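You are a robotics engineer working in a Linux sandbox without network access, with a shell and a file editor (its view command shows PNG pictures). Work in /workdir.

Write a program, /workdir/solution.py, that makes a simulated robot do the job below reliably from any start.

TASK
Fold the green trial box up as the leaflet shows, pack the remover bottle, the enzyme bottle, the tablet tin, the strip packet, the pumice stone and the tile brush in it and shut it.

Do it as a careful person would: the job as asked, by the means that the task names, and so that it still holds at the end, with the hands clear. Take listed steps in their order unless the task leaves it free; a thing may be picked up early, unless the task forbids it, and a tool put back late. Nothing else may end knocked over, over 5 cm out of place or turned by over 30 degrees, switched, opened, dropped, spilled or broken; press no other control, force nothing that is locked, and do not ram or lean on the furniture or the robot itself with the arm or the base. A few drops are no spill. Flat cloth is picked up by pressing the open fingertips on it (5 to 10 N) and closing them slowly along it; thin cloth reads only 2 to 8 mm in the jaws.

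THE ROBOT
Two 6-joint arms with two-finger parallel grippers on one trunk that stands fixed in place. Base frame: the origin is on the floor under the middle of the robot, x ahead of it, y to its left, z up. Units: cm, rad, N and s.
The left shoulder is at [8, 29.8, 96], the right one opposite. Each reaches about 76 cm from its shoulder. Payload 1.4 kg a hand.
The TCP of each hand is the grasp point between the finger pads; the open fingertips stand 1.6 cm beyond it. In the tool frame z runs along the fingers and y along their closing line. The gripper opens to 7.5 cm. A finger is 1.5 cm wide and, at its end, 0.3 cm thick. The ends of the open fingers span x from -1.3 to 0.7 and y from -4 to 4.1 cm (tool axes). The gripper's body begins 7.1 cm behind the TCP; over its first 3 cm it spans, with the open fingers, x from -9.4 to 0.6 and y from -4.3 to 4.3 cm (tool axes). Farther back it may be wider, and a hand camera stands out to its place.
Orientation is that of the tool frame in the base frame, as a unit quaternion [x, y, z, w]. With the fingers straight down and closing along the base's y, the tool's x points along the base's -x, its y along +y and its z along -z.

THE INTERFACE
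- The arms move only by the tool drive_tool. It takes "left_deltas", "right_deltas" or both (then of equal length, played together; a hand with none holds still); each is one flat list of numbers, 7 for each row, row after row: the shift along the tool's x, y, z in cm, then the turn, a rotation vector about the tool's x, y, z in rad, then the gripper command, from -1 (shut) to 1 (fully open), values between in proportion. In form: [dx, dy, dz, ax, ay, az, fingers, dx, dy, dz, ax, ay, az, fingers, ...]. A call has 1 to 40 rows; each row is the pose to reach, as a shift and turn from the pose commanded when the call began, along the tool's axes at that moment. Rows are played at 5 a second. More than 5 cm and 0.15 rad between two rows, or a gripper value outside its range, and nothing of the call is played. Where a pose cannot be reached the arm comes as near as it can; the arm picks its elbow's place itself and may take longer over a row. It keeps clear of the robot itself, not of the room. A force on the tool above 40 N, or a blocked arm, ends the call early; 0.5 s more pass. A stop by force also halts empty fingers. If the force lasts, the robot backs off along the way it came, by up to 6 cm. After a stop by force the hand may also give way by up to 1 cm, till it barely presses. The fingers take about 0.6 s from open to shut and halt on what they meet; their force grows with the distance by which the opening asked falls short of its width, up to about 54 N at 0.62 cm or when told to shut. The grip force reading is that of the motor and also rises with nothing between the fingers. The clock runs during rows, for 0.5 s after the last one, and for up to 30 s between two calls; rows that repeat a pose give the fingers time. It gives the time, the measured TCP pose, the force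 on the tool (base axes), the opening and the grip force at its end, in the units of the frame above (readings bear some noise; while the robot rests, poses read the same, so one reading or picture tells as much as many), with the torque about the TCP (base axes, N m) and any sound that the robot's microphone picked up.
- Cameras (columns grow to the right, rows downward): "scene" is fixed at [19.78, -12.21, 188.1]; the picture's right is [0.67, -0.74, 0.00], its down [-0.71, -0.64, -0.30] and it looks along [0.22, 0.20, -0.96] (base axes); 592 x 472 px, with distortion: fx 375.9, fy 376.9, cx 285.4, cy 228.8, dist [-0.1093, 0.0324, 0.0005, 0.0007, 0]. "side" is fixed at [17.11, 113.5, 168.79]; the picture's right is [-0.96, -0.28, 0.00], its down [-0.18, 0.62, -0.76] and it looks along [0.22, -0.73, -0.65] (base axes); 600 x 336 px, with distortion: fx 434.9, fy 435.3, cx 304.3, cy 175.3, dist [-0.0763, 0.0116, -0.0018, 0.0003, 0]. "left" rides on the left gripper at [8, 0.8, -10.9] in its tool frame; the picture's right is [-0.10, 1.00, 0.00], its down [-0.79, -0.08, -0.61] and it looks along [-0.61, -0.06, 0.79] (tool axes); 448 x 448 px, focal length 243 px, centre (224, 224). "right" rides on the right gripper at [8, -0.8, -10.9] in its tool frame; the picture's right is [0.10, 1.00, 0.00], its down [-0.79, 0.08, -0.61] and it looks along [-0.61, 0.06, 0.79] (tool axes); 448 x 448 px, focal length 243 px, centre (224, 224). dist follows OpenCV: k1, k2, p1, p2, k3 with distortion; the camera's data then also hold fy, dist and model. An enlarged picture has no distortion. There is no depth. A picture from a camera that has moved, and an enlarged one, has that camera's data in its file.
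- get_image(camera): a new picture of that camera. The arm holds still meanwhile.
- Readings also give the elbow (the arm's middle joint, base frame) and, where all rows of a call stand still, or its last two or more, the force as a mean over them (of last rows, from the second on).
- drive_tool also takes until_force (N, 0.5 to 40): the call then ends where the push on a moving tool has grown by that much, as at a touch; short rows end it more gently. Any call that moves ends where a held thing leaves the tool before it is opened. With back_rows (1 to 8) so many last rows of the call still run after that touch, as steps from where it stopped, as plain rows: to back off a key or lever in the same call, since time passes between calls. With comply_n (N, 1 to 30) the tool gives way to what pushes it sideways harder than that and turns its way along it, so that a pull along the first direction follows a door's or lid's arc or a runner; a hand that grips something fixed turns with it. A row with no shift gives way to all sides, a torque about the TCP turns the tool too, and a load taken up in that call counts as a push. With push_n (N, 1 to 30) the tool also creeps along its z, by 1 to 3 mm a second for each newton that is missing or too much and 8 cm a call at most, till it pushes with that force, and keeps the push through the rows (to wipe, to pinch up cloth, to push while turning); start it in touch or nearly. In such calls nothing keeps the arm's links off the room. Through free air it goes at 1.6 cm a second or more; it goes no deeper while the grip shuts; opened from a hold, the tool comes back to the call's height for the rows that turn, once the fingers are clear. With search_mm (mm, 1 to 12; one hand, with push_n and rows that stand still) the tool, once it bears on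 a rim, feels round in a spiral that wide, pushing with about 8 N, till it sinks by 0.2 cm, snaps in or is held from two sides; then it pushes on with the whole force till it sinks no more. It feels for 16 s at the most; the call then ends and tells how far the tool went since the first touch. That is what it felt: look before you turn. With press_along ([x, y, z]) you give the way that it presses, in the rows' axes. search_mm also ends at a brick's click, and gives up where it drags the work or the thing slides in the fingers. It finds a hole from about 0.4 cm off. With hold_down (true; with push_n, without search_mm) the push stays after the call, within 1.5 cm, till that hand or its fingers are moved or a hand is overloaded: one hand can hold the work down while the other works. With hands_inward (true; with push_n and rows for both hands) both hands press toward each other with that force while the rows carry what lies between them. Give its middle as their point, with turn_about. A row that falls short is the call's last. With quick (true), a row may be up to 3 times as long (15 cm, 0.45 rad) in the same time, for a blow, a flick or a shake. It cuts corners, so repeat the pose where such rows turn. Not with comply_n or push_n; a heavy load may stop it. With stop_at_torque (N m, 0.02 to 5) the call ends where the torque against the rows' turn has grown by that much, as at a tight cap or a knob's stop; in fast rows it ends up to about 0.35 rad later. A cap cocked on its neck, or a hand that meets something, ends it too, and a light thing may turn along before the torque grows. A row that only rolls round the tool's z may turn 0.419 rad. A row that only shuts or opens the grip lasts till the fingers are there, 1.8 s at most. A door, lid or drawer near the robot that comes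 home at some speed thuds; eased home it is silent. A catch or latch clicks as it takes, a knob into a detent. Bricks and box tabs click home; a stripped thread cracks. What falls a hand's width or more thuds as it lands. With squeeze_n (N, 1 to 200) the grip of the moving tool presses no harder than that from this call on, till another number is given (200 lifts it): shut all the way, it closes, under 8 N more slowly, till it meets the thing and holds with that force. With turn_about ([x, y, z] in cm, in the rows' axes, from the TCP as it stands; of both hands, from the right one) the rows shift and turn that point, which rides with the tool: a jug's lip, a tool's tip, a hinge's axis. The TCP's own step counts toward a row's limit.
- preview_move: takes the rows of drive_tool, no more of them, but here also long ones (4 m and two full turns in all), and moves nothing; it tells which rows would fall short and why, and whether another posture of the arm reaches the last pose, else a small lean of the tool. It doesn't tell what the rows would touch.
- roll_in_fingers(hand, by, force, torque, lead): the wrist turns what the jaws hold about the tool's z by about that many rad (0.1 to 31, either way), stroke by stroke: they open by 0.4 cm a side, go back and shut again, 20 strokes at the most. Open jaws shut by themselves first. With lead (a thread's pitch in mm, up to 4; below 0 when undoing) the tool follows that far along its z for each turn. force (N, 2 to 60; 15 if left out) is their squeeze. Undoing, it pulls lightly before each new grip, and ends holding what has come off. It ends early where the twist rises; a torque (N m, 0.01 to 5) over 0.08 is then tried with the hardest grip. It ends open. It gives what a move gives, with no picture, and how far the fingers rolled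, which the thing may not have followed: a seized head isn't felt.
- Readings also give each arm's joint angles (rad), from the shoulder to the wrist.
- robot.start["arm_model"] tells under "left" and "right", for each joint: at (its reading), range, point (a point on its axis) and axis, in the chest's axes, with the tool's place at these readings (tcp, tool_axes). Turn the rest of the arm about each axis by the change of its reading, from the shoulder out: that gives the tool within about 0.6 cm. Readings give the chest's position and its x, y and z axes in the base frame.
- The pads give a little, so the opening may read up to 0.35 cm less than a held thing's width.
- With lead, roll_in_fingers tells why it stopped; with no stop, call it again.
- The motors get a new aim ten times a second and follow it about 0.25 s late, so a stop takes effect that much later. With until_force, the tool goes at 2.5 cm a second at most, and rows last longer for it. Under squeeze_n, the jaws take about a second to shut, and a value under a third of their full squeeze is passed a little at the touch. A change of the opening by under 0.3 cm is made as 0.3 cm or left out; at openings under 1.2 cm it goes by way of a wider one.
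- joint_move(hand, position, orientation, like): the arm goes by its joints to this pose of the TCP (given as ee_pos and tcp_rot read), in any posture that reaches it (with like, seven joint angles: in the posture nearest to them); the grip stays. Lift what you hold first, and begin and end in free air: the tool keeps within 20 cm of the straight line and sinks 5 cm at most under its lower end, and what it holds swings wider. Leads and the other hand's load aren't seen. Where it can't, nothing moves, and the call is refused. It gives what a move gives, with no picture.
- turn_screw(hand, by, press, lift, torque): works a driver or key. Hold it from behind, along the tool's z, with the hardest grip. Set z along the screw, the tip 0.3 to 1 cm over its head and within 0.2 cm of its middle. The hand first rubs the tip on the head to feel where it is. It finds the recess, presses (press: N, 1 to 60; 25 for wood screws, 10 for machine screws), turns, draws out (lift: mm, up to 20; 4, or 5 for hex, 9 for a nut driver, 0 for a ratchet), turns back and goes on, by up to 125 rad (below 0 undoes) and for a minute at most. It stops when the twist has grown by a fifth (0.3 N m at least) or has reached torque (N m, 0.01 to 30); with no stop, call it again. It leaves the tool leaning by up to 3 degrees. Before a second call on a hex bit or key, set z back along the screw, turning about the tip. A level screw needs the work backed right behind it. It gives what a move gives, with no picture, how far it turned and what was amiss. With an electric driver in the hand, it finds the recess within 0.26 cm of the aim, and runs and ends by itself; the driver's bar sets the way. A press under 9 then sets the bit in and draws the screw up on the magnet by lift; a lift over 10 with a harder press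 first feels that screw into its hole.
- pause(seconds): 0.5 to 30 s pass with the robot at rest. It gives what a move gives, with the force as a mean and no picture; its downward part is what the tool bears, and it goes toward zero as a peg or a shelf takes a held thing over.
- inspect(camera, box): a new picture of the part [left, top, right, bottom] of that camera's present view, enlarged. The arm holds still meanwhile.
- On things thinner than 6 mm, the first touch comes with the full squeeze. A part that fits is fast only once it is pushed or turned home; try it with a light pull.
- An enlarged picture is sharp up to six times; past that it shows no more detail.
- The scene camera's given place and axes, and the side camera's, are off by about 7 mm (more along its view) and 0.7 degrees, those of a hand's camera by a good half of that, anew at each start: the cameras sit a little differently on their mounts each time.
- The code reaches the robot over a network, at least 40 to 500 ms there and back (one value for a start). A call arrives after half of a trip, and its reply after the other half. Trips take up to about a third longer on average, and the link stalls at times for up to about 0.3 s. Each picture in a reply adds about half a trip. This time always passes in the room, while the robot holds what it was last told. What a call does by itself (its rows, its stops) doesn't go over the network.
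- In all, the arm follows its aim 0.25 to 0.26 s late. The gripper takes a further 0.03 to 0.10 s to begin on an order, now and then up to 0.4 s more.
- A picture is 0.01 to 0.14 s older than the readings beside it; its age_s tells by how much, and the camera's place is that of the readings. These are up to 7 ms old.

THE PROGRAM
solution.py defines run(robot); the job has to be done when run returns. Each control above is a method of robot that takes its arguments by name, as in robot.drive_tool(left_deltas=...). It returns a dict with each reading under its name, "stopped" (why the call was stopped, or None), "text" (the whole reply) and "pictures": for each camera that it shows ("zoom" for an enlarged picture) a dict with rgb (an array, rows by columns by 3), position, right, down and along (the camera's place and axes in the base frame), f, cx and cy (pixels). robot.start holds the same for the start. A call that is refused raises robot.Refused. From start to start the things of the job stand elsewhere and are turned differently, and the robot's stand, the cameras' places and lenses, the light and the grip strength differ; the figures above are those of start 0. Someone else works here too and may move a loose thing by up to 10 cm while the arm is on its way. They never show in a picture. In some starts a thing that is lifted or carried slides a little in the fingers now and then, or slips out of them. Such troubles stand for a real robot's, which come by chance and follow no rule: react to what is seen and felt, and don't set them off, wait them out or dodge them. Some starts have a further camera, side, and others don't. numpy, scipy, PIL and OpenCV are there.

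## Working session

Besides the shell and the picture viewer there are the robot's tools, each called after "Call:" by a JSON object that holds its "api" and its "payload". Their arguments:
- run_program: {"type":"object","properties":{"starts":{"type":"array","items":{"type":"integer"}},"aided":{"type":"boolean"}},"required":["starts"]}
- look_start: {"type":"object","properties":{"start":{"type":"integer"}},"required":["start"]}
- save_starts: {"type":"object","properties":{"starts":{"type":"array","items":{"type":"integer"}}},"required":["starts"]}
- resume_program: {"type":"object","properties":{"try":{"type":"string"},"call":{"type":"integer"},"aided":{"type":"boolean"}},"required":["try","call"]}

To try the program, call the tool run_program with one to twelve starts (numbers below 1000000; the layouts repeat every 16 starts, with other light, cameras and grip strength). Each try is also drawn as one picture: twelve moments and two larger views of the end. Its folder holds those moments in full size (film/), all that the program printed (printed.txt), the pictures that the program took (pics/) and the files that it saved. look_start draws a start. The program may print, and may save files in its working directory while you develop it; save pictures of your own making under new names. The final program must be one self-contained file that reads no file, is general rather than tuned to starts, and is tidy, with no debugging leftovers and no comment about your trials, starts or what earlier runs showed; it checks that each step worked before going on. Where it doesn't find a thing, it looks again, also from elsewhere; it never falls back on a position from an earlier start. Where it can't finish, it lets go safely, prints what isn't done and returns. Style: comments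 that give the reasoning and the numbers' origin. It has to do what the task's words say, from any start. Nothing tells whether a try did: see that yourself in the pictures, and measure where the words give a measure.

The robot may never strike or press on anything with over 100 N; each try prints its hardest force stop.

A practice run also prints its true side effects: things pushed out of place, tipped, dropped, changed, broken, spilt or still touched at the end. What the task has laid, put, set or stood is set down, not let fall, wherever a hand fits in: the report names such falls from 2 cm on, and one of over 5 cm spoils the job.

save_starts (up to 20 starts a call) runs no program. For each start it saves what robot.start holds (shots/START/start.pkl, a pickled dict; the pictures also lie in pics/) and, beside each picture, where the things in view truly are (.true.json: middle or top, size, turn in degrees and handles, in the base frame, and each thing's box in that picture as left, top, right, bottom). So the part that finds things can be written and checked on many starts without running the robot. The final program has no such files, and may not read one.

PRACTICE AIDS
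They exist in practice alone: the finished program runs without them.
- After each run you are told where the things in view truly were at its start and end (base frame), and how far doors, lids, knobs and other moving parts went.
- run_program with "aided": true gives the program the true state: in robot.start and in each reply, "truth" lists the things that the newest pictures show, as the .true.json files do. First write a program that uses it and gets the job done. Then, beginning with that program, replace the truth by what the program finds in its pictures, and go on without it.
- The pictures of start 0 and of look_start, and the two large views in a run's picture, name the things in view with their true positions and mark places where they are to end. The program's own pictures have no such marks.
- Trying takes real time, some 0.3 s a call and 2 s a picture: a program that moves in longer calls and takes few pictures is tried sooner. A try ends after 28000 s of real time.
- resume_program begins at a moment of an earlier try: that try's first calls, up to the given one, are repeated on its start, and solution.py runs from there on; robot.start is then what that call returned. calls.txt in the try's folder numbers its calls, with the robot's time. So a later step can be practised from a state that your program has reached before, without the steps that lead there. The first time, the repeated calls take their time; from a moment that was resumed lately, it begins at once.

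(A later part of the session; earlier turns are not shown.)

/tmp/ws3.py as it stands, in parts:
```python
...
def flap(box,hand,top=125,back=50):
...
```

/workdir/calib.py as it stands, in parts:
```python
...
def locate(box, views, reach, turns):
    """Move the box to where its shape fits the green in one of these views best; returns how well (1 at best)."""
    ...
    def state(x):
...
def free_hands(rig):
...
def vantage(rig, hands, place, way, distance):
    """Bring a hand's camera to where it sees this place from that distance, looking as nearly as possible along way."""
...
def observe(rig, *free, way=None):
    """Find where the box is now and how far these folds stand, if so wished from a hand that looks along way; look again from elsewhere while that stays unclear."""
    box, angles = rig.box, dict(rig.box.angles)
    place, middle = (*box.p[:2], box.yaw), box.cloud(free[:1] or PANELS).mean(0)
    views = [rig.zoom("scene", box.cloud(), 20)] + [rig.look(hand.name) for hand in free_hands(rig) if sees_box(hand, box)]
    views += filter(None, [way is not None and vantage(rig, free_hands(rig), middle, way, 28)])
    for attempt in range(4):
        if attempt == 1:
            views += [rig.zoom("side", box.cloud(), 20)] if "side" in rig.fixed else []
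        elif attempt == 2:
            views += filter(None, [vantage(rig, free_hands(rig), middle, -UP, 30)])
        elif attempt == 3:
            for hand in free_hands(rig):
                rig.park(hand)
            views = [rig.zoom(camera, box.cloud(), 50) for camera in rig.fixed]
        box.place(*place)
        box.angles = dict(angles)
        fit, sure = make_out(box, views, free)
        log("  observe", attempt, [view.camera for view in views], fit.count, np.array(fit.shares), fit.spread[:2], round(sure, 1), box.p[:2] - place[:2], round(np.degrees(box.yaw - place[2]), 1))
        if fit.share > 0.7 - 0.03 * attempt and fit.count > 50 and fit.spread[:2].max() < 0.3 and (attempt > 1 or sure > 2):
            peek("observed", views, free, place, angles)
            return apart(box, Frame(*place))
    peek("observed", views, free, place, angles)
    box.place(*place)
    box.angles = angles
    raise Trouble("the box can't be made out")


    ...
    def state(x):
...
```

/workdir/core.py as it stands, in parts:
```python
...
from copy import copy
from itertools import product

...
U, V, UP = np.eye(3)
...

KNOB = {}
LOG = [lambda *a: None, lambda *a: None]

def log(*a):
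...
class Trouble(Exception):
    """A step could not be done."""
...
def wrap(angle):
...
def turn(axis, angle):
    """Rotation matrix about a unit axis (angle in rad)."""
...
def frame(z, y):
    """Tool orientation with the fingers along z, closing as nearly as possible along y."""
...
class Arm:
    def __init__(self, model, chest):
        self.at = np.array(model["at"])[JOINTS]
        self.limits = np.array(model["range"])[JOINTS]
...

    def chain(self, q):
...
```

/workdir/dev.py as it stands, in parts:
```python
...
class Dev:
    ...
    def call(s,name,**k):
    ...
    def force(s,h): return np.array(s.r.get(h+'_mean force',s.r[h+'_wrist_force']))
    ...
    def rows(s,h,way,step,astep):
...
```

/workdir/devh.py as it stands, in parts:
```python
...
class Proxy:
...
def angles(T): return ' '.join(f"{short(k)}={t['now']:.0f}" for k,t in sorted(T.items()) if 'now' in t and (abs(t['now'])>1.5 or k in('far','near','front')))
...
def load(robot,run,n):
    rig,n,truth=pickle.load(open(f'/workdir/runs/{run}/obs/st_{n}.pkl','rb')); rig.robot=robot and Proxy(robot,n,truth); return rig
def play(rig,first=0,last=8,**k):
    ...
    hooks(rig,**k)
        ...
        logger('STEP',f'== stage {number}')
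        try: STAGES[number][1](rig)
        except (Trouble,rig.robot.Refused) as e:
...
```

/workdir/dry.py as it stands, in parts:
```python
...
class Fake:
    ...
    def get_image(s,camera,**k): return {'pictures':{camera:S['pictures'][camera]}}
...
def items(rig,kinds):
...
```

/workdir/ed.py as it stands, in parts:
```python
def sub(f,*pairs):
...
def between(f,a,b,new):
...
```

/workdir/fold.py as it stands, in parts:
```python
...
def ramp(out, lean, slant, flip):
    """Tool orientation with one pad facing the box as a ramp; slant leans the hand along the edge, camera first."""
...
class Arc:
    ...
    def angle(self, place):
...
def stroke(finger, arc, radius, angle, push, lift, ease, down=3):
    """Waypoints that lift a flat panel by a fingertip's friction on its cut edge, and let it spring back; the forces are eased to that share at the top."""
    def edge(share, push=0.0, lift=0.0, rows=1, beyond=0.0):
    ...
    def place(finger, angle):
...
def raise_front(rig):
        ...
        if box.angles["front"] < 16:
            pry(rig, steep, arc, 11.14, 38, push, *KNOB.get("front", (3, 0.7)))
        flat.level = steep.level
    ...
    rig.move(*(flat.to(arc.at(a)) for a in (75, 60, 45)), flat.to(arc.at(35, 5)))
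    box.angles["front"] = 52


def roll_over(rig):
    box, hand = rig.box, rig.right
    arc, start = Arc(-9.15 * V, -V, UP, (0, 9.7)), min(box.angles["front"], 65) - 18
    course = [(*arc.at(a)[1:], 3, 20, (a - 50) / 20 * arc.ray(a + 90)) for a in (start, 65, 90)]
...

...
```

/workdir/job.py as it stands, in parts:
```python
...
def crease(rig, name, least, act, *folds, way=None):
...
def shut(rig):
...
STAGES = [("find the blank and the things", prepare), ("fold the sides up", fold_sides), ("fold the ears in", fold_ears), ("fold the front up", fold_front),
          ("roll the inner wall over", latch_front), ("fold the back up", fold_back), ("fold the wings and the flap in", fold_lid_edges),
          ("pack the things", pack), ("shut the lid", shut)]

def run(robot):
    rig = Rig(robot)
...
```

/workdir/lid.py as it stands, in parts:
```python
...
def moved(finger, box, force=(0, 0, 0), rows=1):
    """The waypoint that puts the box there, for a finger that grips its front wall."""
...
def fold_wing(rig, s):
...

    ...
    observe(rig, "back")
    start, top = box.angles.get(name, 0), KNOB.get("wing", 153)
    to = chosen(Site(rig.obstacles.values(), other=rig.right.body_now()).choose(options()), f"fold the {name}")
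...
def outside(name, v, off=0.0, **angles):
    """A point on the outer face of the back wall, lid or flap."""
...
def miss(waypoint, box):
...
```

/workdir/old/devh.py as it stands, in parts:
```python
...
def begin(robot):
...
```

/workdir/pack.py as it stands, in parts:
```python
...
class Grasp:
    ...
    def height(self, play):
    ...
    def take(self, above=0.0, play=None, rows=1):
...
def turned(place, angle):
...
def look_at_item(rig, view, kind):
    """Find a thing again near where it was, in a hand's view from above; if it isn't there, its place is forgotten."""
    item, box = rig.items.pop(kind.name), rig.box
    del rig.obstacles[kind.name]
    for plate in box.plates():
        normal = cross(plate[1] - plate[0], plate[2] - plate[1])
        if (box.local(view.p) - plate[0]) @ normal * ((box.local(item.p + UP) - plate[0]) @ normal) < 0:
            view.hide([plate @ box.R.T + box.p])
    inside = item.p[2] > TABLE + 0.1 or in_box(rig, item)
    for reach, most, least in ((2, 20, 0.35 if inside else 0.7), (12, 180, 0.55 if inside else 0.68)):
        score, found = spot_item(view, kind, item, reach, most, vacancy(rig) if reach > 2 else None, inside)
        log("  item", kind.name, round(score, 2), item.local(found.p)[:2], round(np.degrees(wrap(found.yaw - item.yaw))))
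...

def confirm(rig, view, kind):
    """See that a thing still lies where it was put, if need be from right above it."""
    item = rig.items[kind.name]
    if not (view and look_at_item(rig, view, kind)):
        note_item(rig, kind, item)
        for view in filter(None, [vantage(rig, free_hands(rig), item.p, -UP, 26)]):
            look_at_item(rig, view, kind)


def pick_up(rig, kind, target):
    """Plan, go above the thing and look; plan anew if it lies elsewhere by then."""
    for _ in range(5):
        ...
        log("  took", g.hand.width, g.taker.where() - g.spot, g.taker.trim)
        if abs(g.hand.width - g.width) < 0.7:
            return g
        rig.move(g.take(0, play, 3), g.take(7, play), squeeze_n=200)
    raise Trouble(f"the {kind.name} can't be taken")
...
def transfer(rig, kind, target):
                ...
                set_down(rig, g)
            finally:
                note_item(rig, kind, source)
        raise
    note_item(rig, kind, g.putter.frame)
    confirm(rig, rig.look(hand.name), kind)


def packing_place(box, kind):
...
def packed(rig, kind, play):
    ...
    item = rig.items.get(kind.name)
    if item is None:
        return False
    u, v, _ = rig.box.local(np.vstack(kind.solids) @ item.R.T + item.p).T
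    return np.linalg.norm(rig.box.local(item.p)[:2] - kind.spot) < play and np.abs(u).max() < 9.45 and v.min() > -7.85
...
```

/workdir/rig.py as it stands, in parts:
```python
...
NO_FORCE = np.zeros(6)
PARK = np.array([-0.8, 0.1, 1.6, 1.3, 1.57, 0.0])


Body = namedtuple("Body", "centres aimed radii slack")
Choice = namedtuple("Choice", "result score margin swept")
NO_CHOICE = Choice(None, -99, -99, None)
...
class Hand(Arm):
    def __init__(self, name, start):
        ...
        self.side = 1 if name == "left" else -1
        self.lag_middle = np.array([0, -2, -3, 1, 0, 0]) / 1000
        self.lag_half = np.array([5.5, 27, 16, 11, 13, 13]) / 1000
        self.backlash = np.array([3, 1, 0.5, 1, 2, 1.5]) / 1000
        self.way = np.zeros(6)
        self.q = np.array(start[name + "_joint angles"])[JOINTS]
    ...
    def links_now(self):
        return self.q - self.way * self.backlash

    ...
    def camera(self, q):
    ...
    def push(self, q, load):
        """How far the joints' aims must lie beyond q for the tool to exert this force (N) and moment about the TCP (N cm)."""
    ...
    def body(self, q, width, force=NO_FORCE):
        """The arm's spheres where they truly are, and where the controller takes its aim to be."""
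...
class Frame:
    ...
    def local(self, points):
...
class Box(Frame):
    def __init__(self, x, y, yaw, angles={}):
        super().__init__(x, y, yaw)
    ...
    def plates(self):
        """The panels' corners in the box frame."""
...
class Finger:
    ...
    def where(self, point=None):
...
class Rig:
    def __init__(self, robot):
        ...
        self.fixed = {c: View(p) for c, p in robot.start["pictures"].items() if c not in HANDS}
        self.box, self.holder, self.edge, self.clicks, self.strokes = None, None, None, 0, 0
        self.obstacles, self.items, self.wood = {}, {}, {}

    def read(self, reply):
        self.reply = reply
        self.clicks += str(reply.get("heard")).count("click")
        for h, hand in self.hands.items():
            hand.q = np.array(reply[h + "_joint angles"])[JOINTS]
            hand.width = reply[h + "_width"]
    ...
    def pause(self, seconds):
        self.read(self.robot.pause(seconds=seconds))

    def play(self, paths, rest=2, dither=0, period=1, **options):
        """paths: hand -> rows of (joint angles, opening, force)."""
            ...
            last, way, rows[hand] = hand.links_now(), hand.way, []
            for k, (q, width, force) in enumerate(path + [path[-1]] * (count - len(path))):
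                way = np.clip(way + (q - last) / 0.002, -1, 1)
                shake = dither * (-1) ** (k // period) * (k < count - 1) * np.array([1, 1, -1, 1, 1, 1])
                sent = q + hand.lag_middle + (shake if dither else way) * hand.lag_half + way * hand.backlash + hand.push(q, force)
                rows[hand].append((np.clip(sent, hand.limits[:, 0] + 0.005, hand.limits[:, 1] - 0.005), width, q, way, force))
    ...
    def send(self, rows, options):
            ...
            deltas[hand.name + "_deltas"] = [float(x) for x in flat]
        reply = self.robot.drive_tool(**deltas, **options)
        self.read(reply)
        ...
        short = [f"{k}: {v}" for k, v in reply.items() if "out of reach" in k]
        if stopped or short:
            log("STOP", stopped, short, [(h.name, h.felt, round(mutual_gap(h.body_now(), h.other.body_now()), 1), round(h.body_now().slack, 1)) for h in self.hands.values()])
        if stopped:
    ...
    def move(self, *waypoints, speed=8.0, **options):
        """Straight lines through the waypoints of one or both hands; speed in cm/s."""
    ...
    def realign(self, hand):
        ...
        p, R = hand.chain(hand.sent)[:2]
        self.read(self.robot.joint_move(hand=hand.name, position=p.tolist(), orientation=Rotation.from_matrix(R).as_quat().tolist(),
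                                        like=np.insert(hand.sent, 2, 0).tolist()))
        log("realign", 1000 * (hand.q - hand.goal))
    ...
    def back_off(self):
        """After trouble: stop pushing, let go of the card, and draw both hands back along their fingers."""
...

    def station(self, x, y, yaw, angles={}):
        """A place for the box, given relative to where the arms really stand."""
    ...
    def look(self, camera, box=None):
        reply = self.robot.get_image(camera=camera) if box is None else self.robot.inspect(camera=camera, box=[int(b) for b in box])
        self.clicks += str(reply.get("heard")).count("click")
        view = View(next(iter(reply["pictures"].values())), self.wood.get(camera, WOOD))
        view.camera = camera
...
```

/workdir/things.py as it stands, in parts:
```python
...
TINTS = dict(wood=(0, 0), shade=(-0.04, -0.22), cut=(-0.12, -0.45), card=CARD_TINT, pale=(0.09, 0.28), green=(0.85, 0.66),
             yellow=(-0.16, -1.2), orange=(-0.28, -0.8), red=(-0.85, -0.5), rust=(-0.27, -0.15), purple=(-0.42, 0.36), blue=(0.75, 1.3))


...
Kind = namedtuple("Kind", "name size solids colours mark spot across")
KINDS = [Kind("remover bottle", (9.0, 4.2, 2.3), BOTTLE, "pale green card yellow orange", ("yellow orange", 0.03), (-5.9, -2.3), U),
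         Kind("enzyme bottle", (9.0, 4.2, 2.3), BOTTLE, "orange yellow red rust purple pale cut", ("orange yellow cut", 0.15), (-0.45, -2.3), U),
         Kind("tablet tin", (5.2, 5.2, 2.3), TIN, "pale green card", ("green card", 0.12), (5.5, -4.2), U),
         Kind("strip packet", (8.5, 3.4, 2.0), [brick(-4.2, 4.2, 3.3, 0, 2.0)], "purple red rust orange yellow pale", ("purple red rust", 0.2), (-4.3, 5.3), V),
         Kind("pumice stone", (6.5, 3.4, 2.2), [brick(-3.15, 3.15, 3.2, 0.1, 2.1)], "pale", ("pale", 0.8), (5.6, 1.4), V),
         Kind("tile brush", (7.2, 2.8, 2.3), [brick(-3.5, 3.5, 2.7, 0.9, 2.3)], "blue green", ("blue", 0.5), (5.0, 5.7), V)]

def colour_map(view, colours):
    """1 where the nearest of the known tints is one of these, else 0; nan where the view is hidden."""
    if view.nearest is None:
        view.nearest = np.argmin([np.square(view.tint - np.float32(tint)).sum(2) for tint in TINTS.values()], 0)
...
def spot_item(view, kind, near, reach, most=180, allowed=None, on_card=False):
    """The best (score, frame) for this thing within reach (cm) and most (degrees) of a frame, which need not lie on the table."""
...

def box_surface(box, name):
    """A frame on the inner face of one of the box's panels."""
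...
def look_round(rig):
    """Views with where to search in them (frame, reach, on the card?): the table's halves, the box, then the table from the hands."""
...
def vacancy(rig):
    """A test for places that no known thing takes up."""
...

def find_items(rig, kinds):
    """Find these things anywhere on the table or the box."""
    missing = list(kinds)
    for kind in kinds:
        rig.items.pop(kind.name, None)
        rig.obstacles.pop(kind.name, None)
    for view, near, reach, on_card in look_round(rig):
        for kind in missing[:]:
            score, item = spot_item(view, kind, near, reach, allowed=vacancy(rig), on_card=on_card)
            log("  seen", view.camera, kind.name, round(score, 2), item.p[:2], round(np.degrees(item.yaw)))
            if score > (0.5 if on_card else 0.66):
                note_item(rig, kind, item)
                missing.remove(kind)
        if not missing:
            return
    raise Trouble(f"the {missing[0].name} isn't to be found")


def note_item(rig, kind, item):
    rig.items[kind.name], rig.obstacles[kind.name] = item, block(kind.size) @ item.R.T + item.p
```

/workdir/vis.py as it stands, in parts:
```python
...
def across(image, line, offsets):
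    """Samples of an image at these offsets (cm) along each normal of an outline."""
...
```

```bash
cd /workdir && mkdir -p bak068 && cp *.py bak068/ && python - <<'E'
from ed import *
sub('things.py',
 ("purple=(-0.42, 0.36), blue=(0.75, 1.3))","purple=(-0.42, 0.36),\n             lilac=(-0.14, 0.27), blue=(0.75, 1.3))"),
 ('"orange yellow red rust purple pale cut"','"orange yellow red rust purple lilac pale cut"'),
 ('"purple red rust orange yellow pale", ("purple red rust", 0.2)','"purple lilac red rust orange yellow pale", ("purple lilac red rust", 0.2)'),
 ('"pale green card yellow orange"','"pale lilac green card yellow orange"'),
 ('TIN, "pale green card"','TIN, "pale lilac green card"'),
 ('0.1, 2.1)], "pale", ("pale", 0.8)','0.1, 2.1)], "pale lilac", ("pale", 0.7)'),
)
between('things.py','def find_items','def note_item','''def find_items(rig, kinds):
    """Find these things anywhere on the table or the box."""
    missing, likeliest = list(kinds), {kind.name: (0, None) for kind in kinds}
    for kind in kinds:
        rig.items.pop(kind.name, None)
        rig.obstacles.pop(kind.name, None)
    for view, near, reach, on_card in look_round(rig):
        for kind in missing[:]:
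            score, item = spot_item(view, any_way_up(rig, kind), near, reach, allowed=vacancy(rig), on_card=on_card)
            log("  seen", view.camera, kind.name, round(score, 2), item.p[:2], round(np.degrees(item.yaw)))
            score /= 0.5 if on_card else 0.66
            likeliest[kind.name] = max(likeliest[kind.name], (score, item), key=lambda found: found[0])
            if score > 1:
                note_item(rig, kind, item)
                missing.remove(kind)
        if not missing:
            return
    for kind in missing:
        score, item = likeliest[kind.name]
        if score < TUMBLED_SHARE:
            raise Trouble(f"the {kind.name} isn't to be found")
        note_item(rig, kind, item)


''')
sub('things.py',('def box_surface','''def any_way_up(rig, kind):
    """A thing that has fallen may lie on its side or back, and show little of its mark."""
    return kind._replace(mark=(kind.mark[0], kind.mark[1] / 3)) if kind.name in rig.tumbled else kind


def box_surface'''),('\n\ndef colour_map','TUMBLED_SHARE = 0.7\n\n\ndef colour_map'))
sub('rig.py',("        self.obstacles, self.items, self.wood = {}, {}, {}\n","        self.obstacles, self.items, self.wood = {}, {}, {}\n        self.laid, self.tumbled = set(), set()\n"))
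sub('pack.py',
 ('''    for reach, most, least in ((2, 20, 0.35 if inside else 0.7), (12, 180, 0.55 if inside else 0.68)):
        score, found = spot_item(view, kind, item,''','''    share = TUMBLED_SHARE if kind.name in rig.tumbled else 1
    for reach, most, least in ((2, 20, 0.35 if inside else 0.7), (12, 180, share * (0.55 if inside else 0.68))):
        score, found = spot_item(view, any_way_up(rig, kind), item,'''),
 ('''        if abs(g.hand.width - g.width) < 0.7:
            return g
''','''        for width in kind.size[1:3 if kind.name in rig.tumbled else 2]:
            if abs(g.hand.width - width) < 0.7:
                g.width = width
                return g
'''),
 ('''    del rig.obstacles[kind.name]
    try:
        rig.move(g.take(7''','''    del rig.obstacles[kind.name]
    rig.laid.discard(kind.name)
    try:
        rig.move(g.take(7'''),
 ('''            finally:
                note_item(rig, kind, source)
        raise
''','''            finally:
                note_item(rig, kind, source)
        else:
            rig.tumbled.add(kind.name)
        raise
    rig.laid.add(kind.name)
'''),
 ('''    if item is None:
        return False
''','''    if item is None or kind.name not in rig.laid:
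        return False
'''),
)
between('pack.py','def confirm','def pick_up','''def confirm(rig, view, kind):
    """See that a thing still lies where it was put; glare or a finger may hide it, so look from other sides too."""
    item = rig.items[kind.name]
    further = (vantage(rig, free_hands(rig), item.p, rig.box.R @ way, 26) for way in (0.4 * U - UP, -UP, -0.4 * V - UP))
    for view in filter(None, chain([view], further)):
        note_item(rig, kind, item)
        if look_at_item(rig, view, kind):
            return


''')
sub('core.py',("from itertools import product","from itertools import chain, product"))
sub('fold.py',('*KNOB.get("front", (3, 0.7))','4, 0.9'),('    box.angles["front"] = 52','    box.angles.update(front=46, top=11)'),('min(box.angles["front"], 65) - 18','min(box.angles["front"], 50) - 18'))
sub('lid.py',('KNOB.get("wing", 153)','154'))
sub('core.py',("KNOB = {}\n",""))
between('job.py','def run(robot)',None,'''def carry_out(rig, stage):
    """Each stage first looks at what is done already, so after a setback it can simply be begun again."""
    try:
        stage(rig)
    except (Trouble, rig.robot.Refused) as trouble:
        print(f"Beginning the stage again: {trouble}")
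        log("TROUBLE again", trouble)
        rig.back_off()
        stage(rig)


def run(robot):
    rig = Rig(robot)
    for number, (_, stage) in enumerate(STAGES):
        try:
            carry_out(rig, stage)
        except Exception as trouble:
            print(f"Stopped: {trouble}. Not done: " + ", ".join(name for name, _ in STAGES[number:]) + ".")
            rig.back_off()
            return
    print("The box is folded, packed and shut.")
''')
sub('devh.py',("try: STAGES[number][1](rig)","try: carry_out(rig,STAGES[number][1])"),("rig.robot=robot and Proxy(robot,n,truth); return rig","rig.robot=robot and Proxy(robot,n,truth); rig.__dict__.setdefault('laid',set()); rig.__dict__.setdefault('tumbled',set()); return rig"))
E
grep -n "chain" core.py rig.py calib.py fold.py lid.py pack.py job.py | grep -v "\.chain\|true_chain" ; python regitem.py /tmp/ri1.pkl
```

```text
core.py:5:from itertools import chain, product
core.py:88:    def chain(self, q):
core.py:120:def spheres(chain, width):
core.py:121:    p, R, points, _ = chain
rig.py:90:        stretch = np.abs(self.links[1:3]).sum() - np.linalg.norm(cross(chain[2][3] - chain[2][1], chain[3][1]))
pack.py:102:    for view in filter(None, chain([view], further)):
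remover bottle False 47 [0.   0.86 0.87 0.88] 0.93
remover bottle True 22 [0.61 0.66 0.67 0.67] 0.75
enzyme bottle False 49 [0.43 0.79 0.79 0.8 ] 0.87
enzyme bottle True 23 [0.63 0.65 0.65 0.65] 0.68
tablet tin False 47 [0.91 0.92 0.92 0.92] 0.94
tablet tin True 21 [0.4  0.59 0.63 0.65] 0.74
strip packet False 38 [0.68 0.86 0.88 0.89] 0.92
strip packet True 35 [0.66 0.68 0.68 0.71] 0.91
pumice stone False 31 [0.89 0.9  0.92 0.93] 0.95
pumice stone True 26 [0.49 0.8  0.81 0.81] 0.87
tile brush False 39 [0.22 0.81 0.83 0.83] 0.87
tile brush True 45 [0.61 0.75 0.76 0.8 ] 0.87
```

```bash
cd /workdir && python - <<'E'
from ed import *
sub('core.py',("from itertools import chain, product","from itertools import product"))
between('pack.py','    further = (vantage','def pick_up','''    for way in (None, 0.4 * U - UP, -UP, -0.4 * V - UP):
        view = view if way is None else vantage(rig, free_hands(rig), item.p, rig.box.R @ way, 26)
        if view:
            note_item(rig, kind, item)
            if look_at_item(rig, view, kind):
                return


''')
between('rig.py','    def read(self, reply)','        for h, hand in self.hands.items():\n            hand.q','''    def call(self, control, **arguments):
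        try:
            reply = getattr(self.robot, control)(**arguments)
        except self.robot.Refused as refusal:
            raise Trouble(f"{control} was refused: {refusal}") from refusal
        self.clicks += str(reply.get("heard")).count("click")
        return reply

    def read(self, reply):
        self.reply = reply
''')
sub('rig.py',
 ("self.read(self.robot.pause(seconds=seconds))",'self.read(self.call("pause", seconds=seconds))'),
 ("reply = self.robot.drive_tool(**deltas, **options)",'reply = self.call("drive_tool", **deltas, **options)'),
 ('''self.read(self.robot.joint_move(hand=hand.name, position=p.tolist(), orientation=Rotation.from_matrix(R).as_quat().tolist(),
                                        like=np.insert(hand.sent, 2, 0).tolist()))''','''self.read(self.call("joint_move", hand=hand.name, position=p.tolist(), like=np.insert(hand.sent, 2, 0).tolist(),
                            orientation=Rotation.from_matrix(R).as_quat().tolist()))'''),
 ('''        reply = self.robot.get_image(camera=camera) if box is None else self.robot.inspect(camera=camera, box=[int(b) for b in box])
        self.clicks += str(reply.get("heard")).count("click")
''','''        if box is None:
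            reply = self.call("get_image", camera=camera)
        else:
            reply = self.call("inspect", camera=camera, box=[int(b) for b in box])
'''),
 ("def play(self, paths, rest=2, dither=0, period=1, **options):","def play(self, paths, rest=2, **options):"),
 ("for k, (q, width, force) in enumerate(path + [path[-1]] * (count - len(path))):","for q, width, force in path + [path[-1]] * (count - len(path)):"),
 ("                shake = dither * (-1) ** (k // period) * (k < count - 1) * np.array([1, 1, -1, 1, 1, 1])\n",""),
 ("sent = q + hand.lag_middle + (shake if dither else way) * hand.lag_half + way * hand.backlash + hand.push(q, force)","sent = q + LAG_MIDDLE + way * (LAG_HALF + BACKLASH) + hand.push(q, force)"),
 ('''        self.lag_middle = np.array([0, -2, -3, 1, 0, 0]) / 1000
        self.lag_half = np.array([5.5, 27, 16, 11, 13, 13]) / 1000
        self.backlash = np.array([3, 1, 0.5, 1, 2, 1.5]) / 1000
''',''),
 ("self.way * self.backlash","self.way * BACKLASH"),
 ('''PARK = np.array([-0.8, 0.1, 1.6, 1.3, 1.57, 0.0])


Body''','''PARK = np.array([-0.8, 0.1, 1.6, 1.3, 1.57, 0.0])
LAG_MIDDLE = np.array([0, -2, -3, 1, 0, 0]) / 1000
LAG_HALF = np.array([5.5, 27, 16, 11, 13, 13]) / 1000
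BACKLASH = np.array([3, 1, 0.5, 1, 2, 1.5]) / 1000
Body'''),
 ("self.box, self.holder, self.edge, self.clicks, self.strokes = None, None, None, 0, 0","self.box = self.holder = self.edge = self.reply = None\n        self.clicks = self.strokes = 0"),
 ("def __init__(self, x, y, yaw, angles={}):","def __init__(self, x, y, yaw, angles=()):"),
 ("def station(self, x, y, yaw, angles={}):","def station(self, x, y, yaw, angles=()):"),
 ("        if stopped or short:\n            log(","        (stopped or short) and log("),
)
sub('job.py',("    except (Trouble, rig.robot.Refused) as trouble:\n        print(f\"Trouble while","    except Trouble as trouble:\n        print(f\"Trouble while"),
 ("    except (Trouble, rig.robot.Refused) as trouble:\n        print(f\"Beginning","    except Trouble as trouble:\n        print(f\"Beginning"))
sub('calib.py',("    for attempt in range(4):\n        if attempt == 1","    for effort in range(4):\n        if effort == 1"),("elif attempt == 2","elif effort == 2"),("elif attempt == 3","elif effort == 3"),
 ('"  observe", attempt,','"  observe", effort,'),("0.03 * attempt","0.03 * effort"),("(attempt > 1 or","(effort > 1 or"))
E
grep -n "dither\|lag_half\|lag_middle\|\.backlash" core.py vis.py rig.py calib.py things.py fold.py lid.py pack.py job.py dry.py devh.py
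cat > build.py <<'E'
"""build.py [out] : join the modules and comments.txt into one self-contained file"""
import ast,re,sys,textwrap,tokenize,io
W=120
MODS='core vis rig calib things fold lid pack job'.split()
src={m:open(f'/workdir/{m}.py').read() for m in MODS}
src['core']=re.sub(r'LOG = .*?(?=class Trouble)','',src['core'],flags=re.S)
def strip(s):
    out=[l for l in s.split('\n') if not re.match(r'\s*(\(stopped or short\) and )?(log|peek)\(',l) and not re.match(r'from (%s) import \*'%'|'.join(MODS),l)]
    return '\n'.join(out).strip('\n').split('\n')
L={m:strip(s) for m,s in src.items()}
def fill(text,ind,pre): return textwrap.wrap(' '.join(text.split()),W,initial_indent=ind+pre,subsequent_indent=ind+pre,break_on_hyphens=False)
def docstring(text,ind):
    paras=[' '.join(p.split()) for p in text.split('\n\n')]
    if len(paras)==1 and len(ind+paras[0])+6<=W: return [ind+'"""'+paras[0]+'"""']
    out=textwrap.wrap(paras[0],W,initial_indent=ind+'"""',subsequent_indent=ind,break_on_hyphens=False)
    for p in paras[1:]: out+=['']+fill(p,ind,'')
    return out+[ind+'"""']
head=None; titles={}
blocks=re.split(r'^(?=[@>=!])',open('/workdir/comments.txt').read(),flags=re.M)
for b in blocks:
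    if not b.strip(): continue
    first,_,text=b.partition('\n'); text=text.strip(); op,arg=first[0],first[1:]
    if op=='!': head=docstring(text,''); continue
    if op=='@': m=arg; titles[m]=text; continue
    hits=[i for i,l in enumerate(L[m]) if (re.match(r'\s*(def|class) %s\b'%arg,l) if op=='=' else arg in l and not l.lstrip().startswith('#'))]
    assert len(hits)==1,(m,first,len(hits))
    i=hits[0]; ind=re.match(r' *',L[m][i])[0]
    if op=='>': L[m][i:i]=fill(text,ind,'# ')
    else:
        j=i+1
        if L[m][j].lstrip().startswith('"""'):
            while not (L[m][j].rstrip().endswith('"""') and (j>i+1 or len(L[m][j].strip())>3)): j+=1
            j+=1
        L[m][i+1:j]=docstring(text,ind+'    ')+([''] if L[m][i].lstrip().startswith('class') and j==i+1 else [])
lines=head+['']
for m in MODS:
    if titles[m]: lines+=['# '+'-'*(W-2),*fill(titles[m],'','# '),'# '+'-'*(W-2),'']+(['']*L[m][0].startswith(('def ','class ')))
    lines+=L[m]+['','']
text=re.sub(r'\n{4,}','\n\n\n','\n'.join(lines)).rstrip('\n')+'\n'
def rewrap(text):
    """break one over-long line; docstrings are refilled"""
    lines=text.split('\n'); stack=[]; cands={}; toks=list(tokenize.generate_tokens(io.StringIO(text).readline)); prev=None; fdepth=0
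    for t in toks:
        r=t.start[0]-1; name=tokenize.tok_name[t.type]
        if t.type==tokenize.STRING and t.string.startswith('"""') and any(len(l)>W for l in lines[r:t.end[0]]):
            lines[r:t.end[0]]=docstring(textwrap.dedent(t.string[3:-3]).strip(),' '*t.start[1]); return '\n'.join(lines)
        if stack and not fdepth and prev and prev.end[0]==t.start[0] and t.string not in ')]}':
            pen={'for':0,'if':0.3,'else':0.5,'and':0.3,'or':0.3}.get(t.string) if t.type==tokenize.NAME else None
            if prev.string==',' and not stack[-1][2]: pen=0.6
            if pen is None and t.string in'+-' and t.start[1]>prev.end[1] and prev.string not in(',','(','[','='): pen=1.5
            if pen is not None: cands.setdefault(r,[]).append((len(stack)+pen,t.start[1],stack[-1][1]))
        elif not stack and not fdepth and prev and prev.end[0]==t.start[0] and prev.type not in(tokenize.INDENT,tokenize.DEDENT) and t.start[1]>prev.end[1] and t.string in('and','or','else','+'):
            cands.setdefault(r,[]).append((1.2+(t.string=='+'),t.start[1],None))
        fdepth+=(name=='FSTRING_START')-(name=='FSTRING_END')
        if t.type==tokenize.OP and t.string in'([{': stack.append([t.string,t.end[1],False])
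        elif t.type==tokenize.OP and t.string in')]}': stack.pop()
        elif stack and t.string in('for','lambda'): stack[-1][2]=True
        elif stack and t.string in('in',':'): stack[-1][2]=False
        prev=t
    for r,l in enumerate(lines):
        if len(l)>W and l not in STUCK:
            ind=len(l)-len(l.lstrip()); opts=[]
            for pen,col,al in cands.get(r,[]):
                a=ind+8 if al is None and l.lstrip().startswith(('if ','elif ','while ')) else ind+4 if al is None else al
                if col<=W-(2 if al is None else 0) and col>a+8: opts.append((pen+2.5*(a+len(l)-col>W)-col/300+max(a-60,0)/15,col,a,al))
            if not opts: STUCK.add(l); continue
            _,col,a,al=min(opts,key=lambda o:o[0]); lines[r:r+1]=[l[:col].rstrip()+(' \\' if al is None else ''),' '*a+l[col:]]
            return '\n'.join(lines)
STUCK=set()
def bare(t):
    tree=ast.parse(t)
    for n in ast.walk(tree):
        if isinstance(n,(ast.FunctionDef,ast.ClassDef,ast.Module)) and ast.get_docstring(n): n.body=n.body[1:]
    return ast.dump(tree)
before=bare(text)
while (t:=rewrap(text)): text=t
assert bare(text)==before
open(sys.argv[1] if len(sys.argv)>1 else '/workdir/final.py','w').write(text)
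tree=ast.parse(text); used=[n.id for n in ast.walk(tree) if isinstance(n,ast.Name) and isinstance(n.ctx,ast.Load)]+[n.attr for n in ast.walk(tree) if isinstance(n,ast.Attribute)]
names=[n.name for n in tree.body if hasattr(n,'name')]+[x.id for n in tree.body if isinstance(n,ast.Assign) for t in n.targets for x in ast.walk(t) if isinstance(x,ast.Name)]
print('lines',text.count('\n'),'stuck',len(STUCK),'twice',{n for n in names if names.count(n)>1},'unused',[n for n in names+[f.name for f in ast.walk(tree) if isinstance(f,ast.FunctionDef)] if n not in used and n not in('run','__init__')])
for f in ast.walk(tree):
    if isinstance(f,ast.FunctionDef):
        ld={n.id for n in ast.walk(f) if isinstance(n,ast.Name) and isinstance(n.ctx,ast.Load)}
        st={n.id for n in ast.walk(f) if isinstance(n,ast.Name) and isinstance(n.ctx,ast.Store)}|{a.arg for a in f.args.args}
        if st-ld-{'_','self'}: print(' unused in',f.name,st-ld-{'_','self'})
for l in STUCK: print(len(l),l[:100])
E
```

```text
dry.py:25:        h.q=h.goal+h.way*h.backlash; h.width=max(h.opening,least); b=h.body_now(); g=mutual_gap(b,h.other.body_now())
```

```bash
cd /workdir && cat > comments.txt <<'E'
!
Fold the flat green blank into its box, pack the six things in it and shut it.

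The order is the leaflet's: sides up, four ears in, front wall up, inner wall rolled over till its tabs click, back
wall up, the lid's wings and flap in; then the things go in as listed and the lid is shut.

Three facts shape the program. The arms' readings are off by centimetres at the fingertips while the card is 2.5 mm
thick, so each arm is first calibrated on the blank, whose outline is known. The joints are soft and their friction
hides small forces, so a force isn't sensed but exerted, by aiming the joints beyond the contact. And a crease keeps
only about 0.6 of the angle at which it was held, so every fold is overbent and held for a while. After each step a
model of the box is fitted to new pictures, and the step is repeated until the fold or the thing is seen in place.

Units are cm, N and rad; fold angles, and the leans that a hand is given, are in degrees. The box's frame has its
origin on the table under the middle of the box's floor, u across toward the far side, v toward the lid and z up.
@core
>TABLE = 74.0
The table's height. Cameras and arms are all fitted to the blank lying at this height, so they agree on it.
=rotvec
Rotation vector of a matrix; OpenCV's conversions are many times quicker than scipy's for single rotations.
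=cross
As np.cross, without its overhead, which would take up most of the planning time.
>JOINTS = [0
The readings list seven angles, of which the third is always zero.
>STIFFNESS = np
Of the joints' position loops (N m/rad), from how far each gives under the load that its motor reports.
>UPRIGHT = np
Upper arm upright, forearm level, fingers straight down: the posture in which the links' lengths are read off.
>TIP = 1.3
The fingertips are given as 1.6 cm beyond the TCP, but bear on a surface as if they ended at 1.3.
=Arm
The kinematics that the robot gives for one arm: a yaw joint, three parallel pitch joints, a roll and a spin.
=chain
The TCP's place and orientation, and each joint's point and axis, at these joint angles.
>HAND_SPHERES = np
Spheres (x, y, z, radius in the tool frame) round the camera's stalk, the jaws' rail, the motor and one finger, from the
gripper's given spans and its pictures.
>PLATE = np
Opposite corners of the plate in front of the chest. The controller keeps even the commanded pose clear of it; this
box and the spheres' radii match what preview_move allows to 0.4 cm.
=spheres
Centres and radii of the spheres of a whole arm; the first eight are the fingers'.
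@vis
The box's shape, and how it and other solids are fitted to pictures
>CARD = 0.25
The card's thickness, as the jaws read it.
=_panels
name -> (parent, a point of its crease, the crease's direction, outline), measured on pictures of the flat blank.
=_rim
Points along all panels' outlines: the panel's number, the point and the outline's direction there.
>WOOD = np
Colours are compared as tints: log(green / red) and log(blue / red), less those of the table. That takes out brightness
and shade. WOOD is the table's own pair in a camera without a cast, and CARD_TINT is the green card's tint.
=View
A picture with its camera. tint holds each pixel's tint and card whether it is green card (1) or not (-1); both are nan
where the picture can't tell.
>logs[..., 0] = np.where
Where red is clipped it is at least as strong as on the table; where all is clipped, take it for white.
>dark = max(
The robot's dark grey parts tell nothing of what lies behind them. The hand cameras look into deeper shade, so their
limit is lower.
>self.card = np.where
The limit, 0.27, lies between the green tints of table (0) and card (0.47). What is bluer than that is the brush.
=sample
An image's values at these pixels; nan outside it.
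>Outline = namedtuple
Rim points: where they lie on the flat blank, on which panel, their pixels and normals, and the pixels per cm there.
>grazed = [
A face that a distant camera sees within 15 degrees of edge-on shows mostly its brown cut edge, so it is left out.
>sums = np.cumsum
An edge is a step from half a centimetre of card to as much that isn't; of several, the nearer is preferred.
>green = across(view.tint[..., 0], line, s)
The edge lies where the tint is half way between its two sides, which places it to a fraction of a pixel.
=align
Fit parameters so that the box's outline lies on the edges seen.

state(x) gives (R, t, panel poses) for each view; start and spread are the parameters' prior. Edges are sought within
each of the spans (cm) in turn, and those that miss by much count less. The fit tells how many points of the outline
could be seen, and what share of them has card on the inside and none outside.
>trust = np.concatenate
One view's errors are mostly common to its points, so it counts as 25 points of 0.25 cm at the most.
@rig
Moving the arms
>PARK = np
Raised and turned outward, where an arm hides nothing and is out of the other's way.
>LAG_MIDDLE = np
Friction leaves each joint short of its aim by LAG_MIDDLE plus or minus LAG_HALF, according to the way it came (rad;
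commanded less measured angle in slow moves). The link trails its motor by BACKLASH more, as the hand's camera shows.
>Body = namedtuple
slack is the room (cm) that a posture leaves to the joints' stops, the end of the reach and the chest plate.
>ARM_GAP = 1.2
Kept between the two arms' spheres beyond what the controller demands, for the joints' lag.
>BALL = np
Points round a link's axis, at the links' radius.
=Hand
An arm with its calibration and its state.

q holds the measured joint angles, goal those that the links should have and sent those commanded to get there; way is
the direction in which each joint last turned. load holds the points of a carried thing in the tool frame. astray says
that the controller's commanded pose may differ from sent.
=set_error
x: six joint offsets, the turn and the shift of the arm's base, the shift and the turn of the camera on its mount.
>stops = min(
A joint's 0.05 rad from its stop count as 1 cm of room.
=Box
The box's place and its fold angles by panel; a panel that isn't listed lies flat with its parent.
=Finger
A point of a hand, steered in a frame on the table; by default the fingertip's lowest corner.

level is the height at which the fingertip has found the table, and trim makes up for a miss that the readings show.
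=where
Where the point is now, by the joints' readings.
=Cloud
Points to keep clear of.
=Rig
The robot, and all that is known of the room.

holder is the finger that holds the box, edge the x of the table's near edge and wood each camera's colour of the
table. laid names the things that have been set down properly, and tumbled those that have ever slipped.
=play
Drive through paths (hand -> rows of joint angles, opening and force), then stand for rest rows.

Each aim is set beyond its goal by the friction's lag, and by what the joints must give to exert the force.
>n = max(w.rows
Rows are played at 5 a second; a turn counts as the way of a point 12 cm out, about where the camera is.
>n = int(np.max(np.abs(q - last)
At most these steps (rad) a row keep within the drive's limits. The end is eased so that the soft arm doesn't overshoot.
>ends = [(end
A route should keep 2 cm from everything, but near its ends no more than the ends themselves do.
=station
A place for the box, given relative to where the arms really stand.

The flat far side reaches 15 cm from the box's middle, and has to stay short of the leaflet's foot.
=look
A new view, in which the robot itself is blanked out.
=zoom
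An enlarged view of these points from a fixed camera.
=choose
The best option; a score is never above minus the cost, so the dear ones need not be rated.
=worth
Room of 1.5 cm covers the joints' lag. Less is charged for, and overlap of the generous spheres much more.
@calib
Finding the box, and calibrating cameras and arms on it
>ERROR_PRIOR = np
Spreads of the errors (in the order of Hand.set_error) that add up to the given 2 to 6 degrees at the fingertips, and
those of a fixed camera's mount, given as about 7 mm and 0.7 degrees.
>EYE, SIGHT =
The hand's camera in the tool frame, and the middle of that part of its view which the fingers leave free.
>LEAFLET_WIDTH = 44
The leaflet stands on the table behind the box: 44 cm wide, 31 long and leaning back by 32 degrees.
>LID_STATES =
Where a lid can come to rest: shut, on its flap, on its wings, or sprung open.
>PLAN = np
The table within the arms' reach, as a grid.
>angles = np.arange(-51
The angles at which a fold can rest: only ears get bent backward, when their side is overbent.
>scores = -np.minimum
Where the pictures can't decide, the angle that was expected wins.
>locate(box, [view for view in views if
Someone may move a loose thing by up to 10 cm.
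=sees_box
Whether a fair part of the box lies in the free part of a hand camera's view.
=observe
Find where the box is now and how far these folds stand; returns how far it has moved.

The first look is from the scene camera and the free hands, one of them along way if that is given. While the fit stays
unclear, the side camera is added, then a hand's view from above, and at last the arms are taken out of the way.
>if fit.share > 0.7 - 0.03
Shade and neighbouring things spoil up to a quarter of a true outline; a wrong fit matches far less of it.
=find_room
A score for the leaflet, the leaflet as a cloud of points, and the x of the table's near edge.

The leaflet's foot is a strip of paper with wood before and beside it; the edge is where wood and card begin.
=survey_poses
Postures from which the hand's camera sees the blank, as unlike each other as can be, so that all 18 errors show.
=survey
Fit the arm's errors to pictures of the blank that its camera takes from a dozen postures.

That brings the fingertips to within about 2 mm. The fit is worthless if the blank was moved meanwhile, so that is checked.
>rig.obstacles["leaflet"], rig.edge
The edge is taken 1 cm farther in than it is seen, so that no fingertip is set on its very brink.
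@things
Finding the things
>TINTS = dict
The tints of what there is to see, read from pictures: cut is the card's brown edge, pale stands for white and grey, and
lilac is purple under glare.
=block
Points that fill a block of this size standing on the origin.
>Kind = namedtuple
size is length, width and height; solids make up the shape; mark gives the colours that tell a thing from the others, and
the least share of it that they cover. spot is its place on the box's floor (17.6 x 14.6 cm between ears and wings), and
across the way in which the jaws close there. The spots leave the fingers 1 cm beside each thing when its turn comes.
>TUMBLED_SHARE = 0.7
A thing on its side fills about this much of the shape that it has when lying flat.
>score /= 0.5 if on_card
A thing in view scores 0.8 or more on the table, and 0.6 or more on the card, which shares some of its greens.
@fold
Folding the tray
=ramp
Tool orientation with one pad facing the box as a ramp.

The jaws close along out, lean tips the hand toward out, slant leans it along the edge, camera first, and flip (1 or -1)
says which way round it is.
=sweep
Push a panel round its crease; returns the angle reached.

Each aim lies just ahead of where the finger has really got to, and the push grows by up to most (N) while it lags.
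>if give < 0.18
The controller takes a wrist joint that is 0.2 rad off its aim for blocked.
=hold
Press the box down with a fingertip, and feel that it bears.
=touch_down
Set a fingertip on the table, which tells its true level; returns the force that keeps it there.

The joints' friction makes it land up to 1 cm off: then it hops once. If it sinks past the table's level, the table ends
short of it, and it works in free air.
=stroke
Waypoints that lift a flat panel by a fingertip's friction on its cut edge, and then let it spring back.

Nothing gets under flat card. But a crease yields at about 0.3 N m, which is 6 N at a side's edge, and pad on card has a
friction of about 0.45, so a push of 16 N toward the crease carries that lift. ease is the share of the forces that is
left at the top. The stroke ends at no force, since a call that ends under a sideways load counts as blocked.
=pry
One stroke. It begins about 1 cm off the edge, and a little nearer or farther each time that it has to be repeated.
=side_arc
A side is 5.15 cm high. The finger stays near its edge at first, as card won't slide up a loaded pad, and then moves inward.
=side_workers
Ranked ways for this hand to raise a side: with the pad of one open finger, leaning so that its tip meets the edge.
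=plan_side
The best pair of a hand that raises the side and one that holds the floor down.

The holder needs 21 N for friction to keep the blank still, leans 8 N against the push, and stands near its line so that
the blank doesn't turn.
=fold_side
Pry a side off the table, get the pad under it, push it over as far as it goes and let it spring back upright.
>while (angle := rig.box.angles.get(name, 0)) < 13
At 13 degrees the edge stands 1.2 cm high, enough for a fingertip.
>if arc.angle(finger.where()) > angle + 50
A finger that met no card has been carried far ahead by its own push.
>for push in (12, 15, 18)
To rest at 90 degrees the side has to be held at 150. From 135 on its ears bear on the floor and must be bent back too.
>rig.pause(10)
The crease takes its set within about 10 s.
=overhang
How far a fingertip stands out from its pad's end in a level direction, and how much farther the finger does for each cm
above. The pad is 1.5 cm wide; the finger's back edge rises at 45 degrees, and it thickens by 0.27 cm per cm.
=fold_ear
Swing an ear in with the pad of an open finger, from behind where the overbent side can have left it to 155 degrees.

The push is low, 1.8 cm up, and the finger must not overhang the ear: a push on its top tips the side inward, and the ear
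then jams on the floor.
=nudge_side
Push a side upright till its ears meet the floor.

Folding its ears leaves a side leaning out by some degrees, and their corners would then stand in the way of the inner wall.
=raise_front
Pry the blank's front end off the table, slide a pad under it as a ramp, and lift it upright.

The end is 11.14 cm from the front crease. Its two further creases would curl under a push on the edge, so the pad lifts
it from below, 7.4 cm out, leaning by about 45 degrees.
>box.angles.update(front=46
Held at 87 degrees, the front springs back to about half of that, and the pry leaves the next crease a little bent.
=roll_over
Roll the inner wall over the ears till its tabs drop into the floor's slots.

One finger pushes the panel over the top and down inside while the other comes to back the front wall. They end in a
grip that leans by 15 degrees: an upright one would squeeze the wall's top together and lift the tabs off the floor.
>course = [(*arc.at(a)
The inner fingertip's way: v, z, opening, lean and force. It follows the panel as that turns about the wall's top,
5.3 cm high at v = -9.15; the double wall is 0.85 cm thick.
>rig.move(to(-8.4, 1.0, 1.25
Drag the inner wall down, so that the tabs pass the slots' lips.
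>v = -17.1 - tips
Press the wall's top, at v = -8.55, with shut fingers; the aim is mirrored about it to make up for the miss seen above it.
@lid
Folding the back and the lid, and shutting it
>WALL_GRIP = np
The latched front wall is stiff enough to serve as a handle; a grip of 35 N, low down, leaves the latch alone.
=take_wall
Grip the front wall; the opening tells that both its layers are between the pads.
=tip_tray
Fold the back crease by tipping the tray up about it while the lid stays on the table.

Lifting the back instead would bend the lid's crease only, since the long lid weighs it down.
>box.angles["back"] = 0.33
The lid's weight keeps the back at about a third of that angle till it is shut.
=pinch
Slide the open jaws over a panel and shut them on it.
=fold_wing
Pinch a wing from the lid's end and roll it over.

Held at 154 degrees it rests at about 89; below 85 it would land on the side's top instead of entering the box. The lid
may be lifted meanwhile, to keep the hand off the table.
=fold_flap
Pinch the flap and tip it over.

Held at 125 degrees it rests at about 70. That is short of square on purpose: it has to be sprung in as the lid comes
down, and then presses on the front wall and keeps the lid shut.
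=miss
How far the hand is off a waypoint, in the box's axes.
=shut_lid
Swing the lid over, tuck its flap in behind the front wall and press it home.

The left hand pushes the lid up and over while the right keeps the tray down. Then the right's open jaws take the lid's
front corner as in a V, one finger on the lid and one on the flap, and the left becomes a stop behind the back wall.
Closing the V bends the flap in; lowering it enters the flap.
>course = [(45, 5
The pusher's way: back's angle, lid's angle, v of the point pushed and force. It moves toward the crease as the lid comes
over, which leaves the corner free for the other hand.
>if miss(push(*course[-1]), box)[2]
A lid whose wings have entered gives way; one that rests on them keeps the finger up.
>trim = np.zeros(3)
At 112 degrees the flap's end lies about 1 cm behind the front wall, so the hand has to be right to a third of that.
>rig.move(vee(79, 95
The lower finger rises off the flap before the jaws open, or it would drag the box along.
@pack
Packing
>GRIP_HEIGHT = 0.7
Of the fingertips: the pads then cover most of a thing 2 cm high, and the joints' lag doesn't bring them onto the table.
=height
A leaning hand has one finger lower, and the more so the wider it is opened.
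=in_box
Whether a thing's middle lies within the walls.
=plan_item
The best grasp that serves both to take a thing and to set it down; upright and in the middle if the arms allow.

play is how much wider than the thing the jaws come down: less in the box, where its neighbours are near.
>for plate in box.plates()
Walls between the camera and the thing hide part of it.
>for reach, most, least in
First close by, then as far as someone may have moved it. In the box, neighbours of like colour lower the score.
>rig.move(g.take(0, play), g.take(0, 0.6, 3)
25 N holds any of these things many times over and dents none.
=set_down
Lower a thing till it bears on the ground with 2 N, and only then open, by no more than the neighbours allow.
=transfer
Take a thing to the place that target() gives, and see where it has come to lie.

The box is looked at again with the thing above it. If the way is barred the thing is put back; if it slips, it is
sought anew from where the hand was.
>return np.linalg.norm(rig.box.local(item.p)[:2] - kind.spot)
The wings hang at u = 9.6 and the flap at v = -8.
@job
The job
>WORK_PLACE, WING_PLACE
Places (x, y, yaw) at which the arms' reach, their stops and the chest plate leave most room for each part of the job.
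For the wings the tray is also pitched up by 20 degrees, which brings the lid's end within the left wrist's range.
=persist
Repeat a step till it is seen to be done.
=crease
Repeat a step till this fold is seen to rest at more than least degrees.
=plan_sides
Which side to raise next, and the places that the blank is to pass.

Each side can be reached only in some places. The flat blank can't be dragged, as the table holds it as well as a finger
does; so one side is raised where the blank lies, and then serves as a handle. Places that have failed count less.
=clear_way
Put aside the things that the blank or the hands would run into.
=fold_ears
An upright ear is edge-on from above, so it is checked from a hand that looks at its face.
=latch_front
The tabs can't be seen, but they click as they take.
=pack
Pack the things in their order, then see that all of them are still in place.
=shut
Back and lid together turn by 180 degrees; within 14 of that the flap is in, and only wants pressing.
>except Exception as trouble
Whatever has gone wrong, the hands are to let go and draw back.
E
python build.py && python -c "import final" && grep -c "" final.py
```

```text
lines 2604 stuck 4 twice set() unused []
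 unused in swing {'path'}
169         sheet, before, flanks = strip & (np.abs(v) < LEAFLET_WIDTH / 2), (u > -3) & (u < 0) & (np.ab
127     wood, paper = (np.abs(green) < 0.07) & (np.abs(blue + 0.04) < 0.15) | blank & (green > 0.2), (bl
126     rig.obstacles["leaflet"], rig.edge = max(rooms, key=lambda room: room[0])[1], rooms[list(rig.fix
127                                              else 0.5)) & (np.abs(green - 0.09) < 0.11) & (np.abs(bl
2604
```

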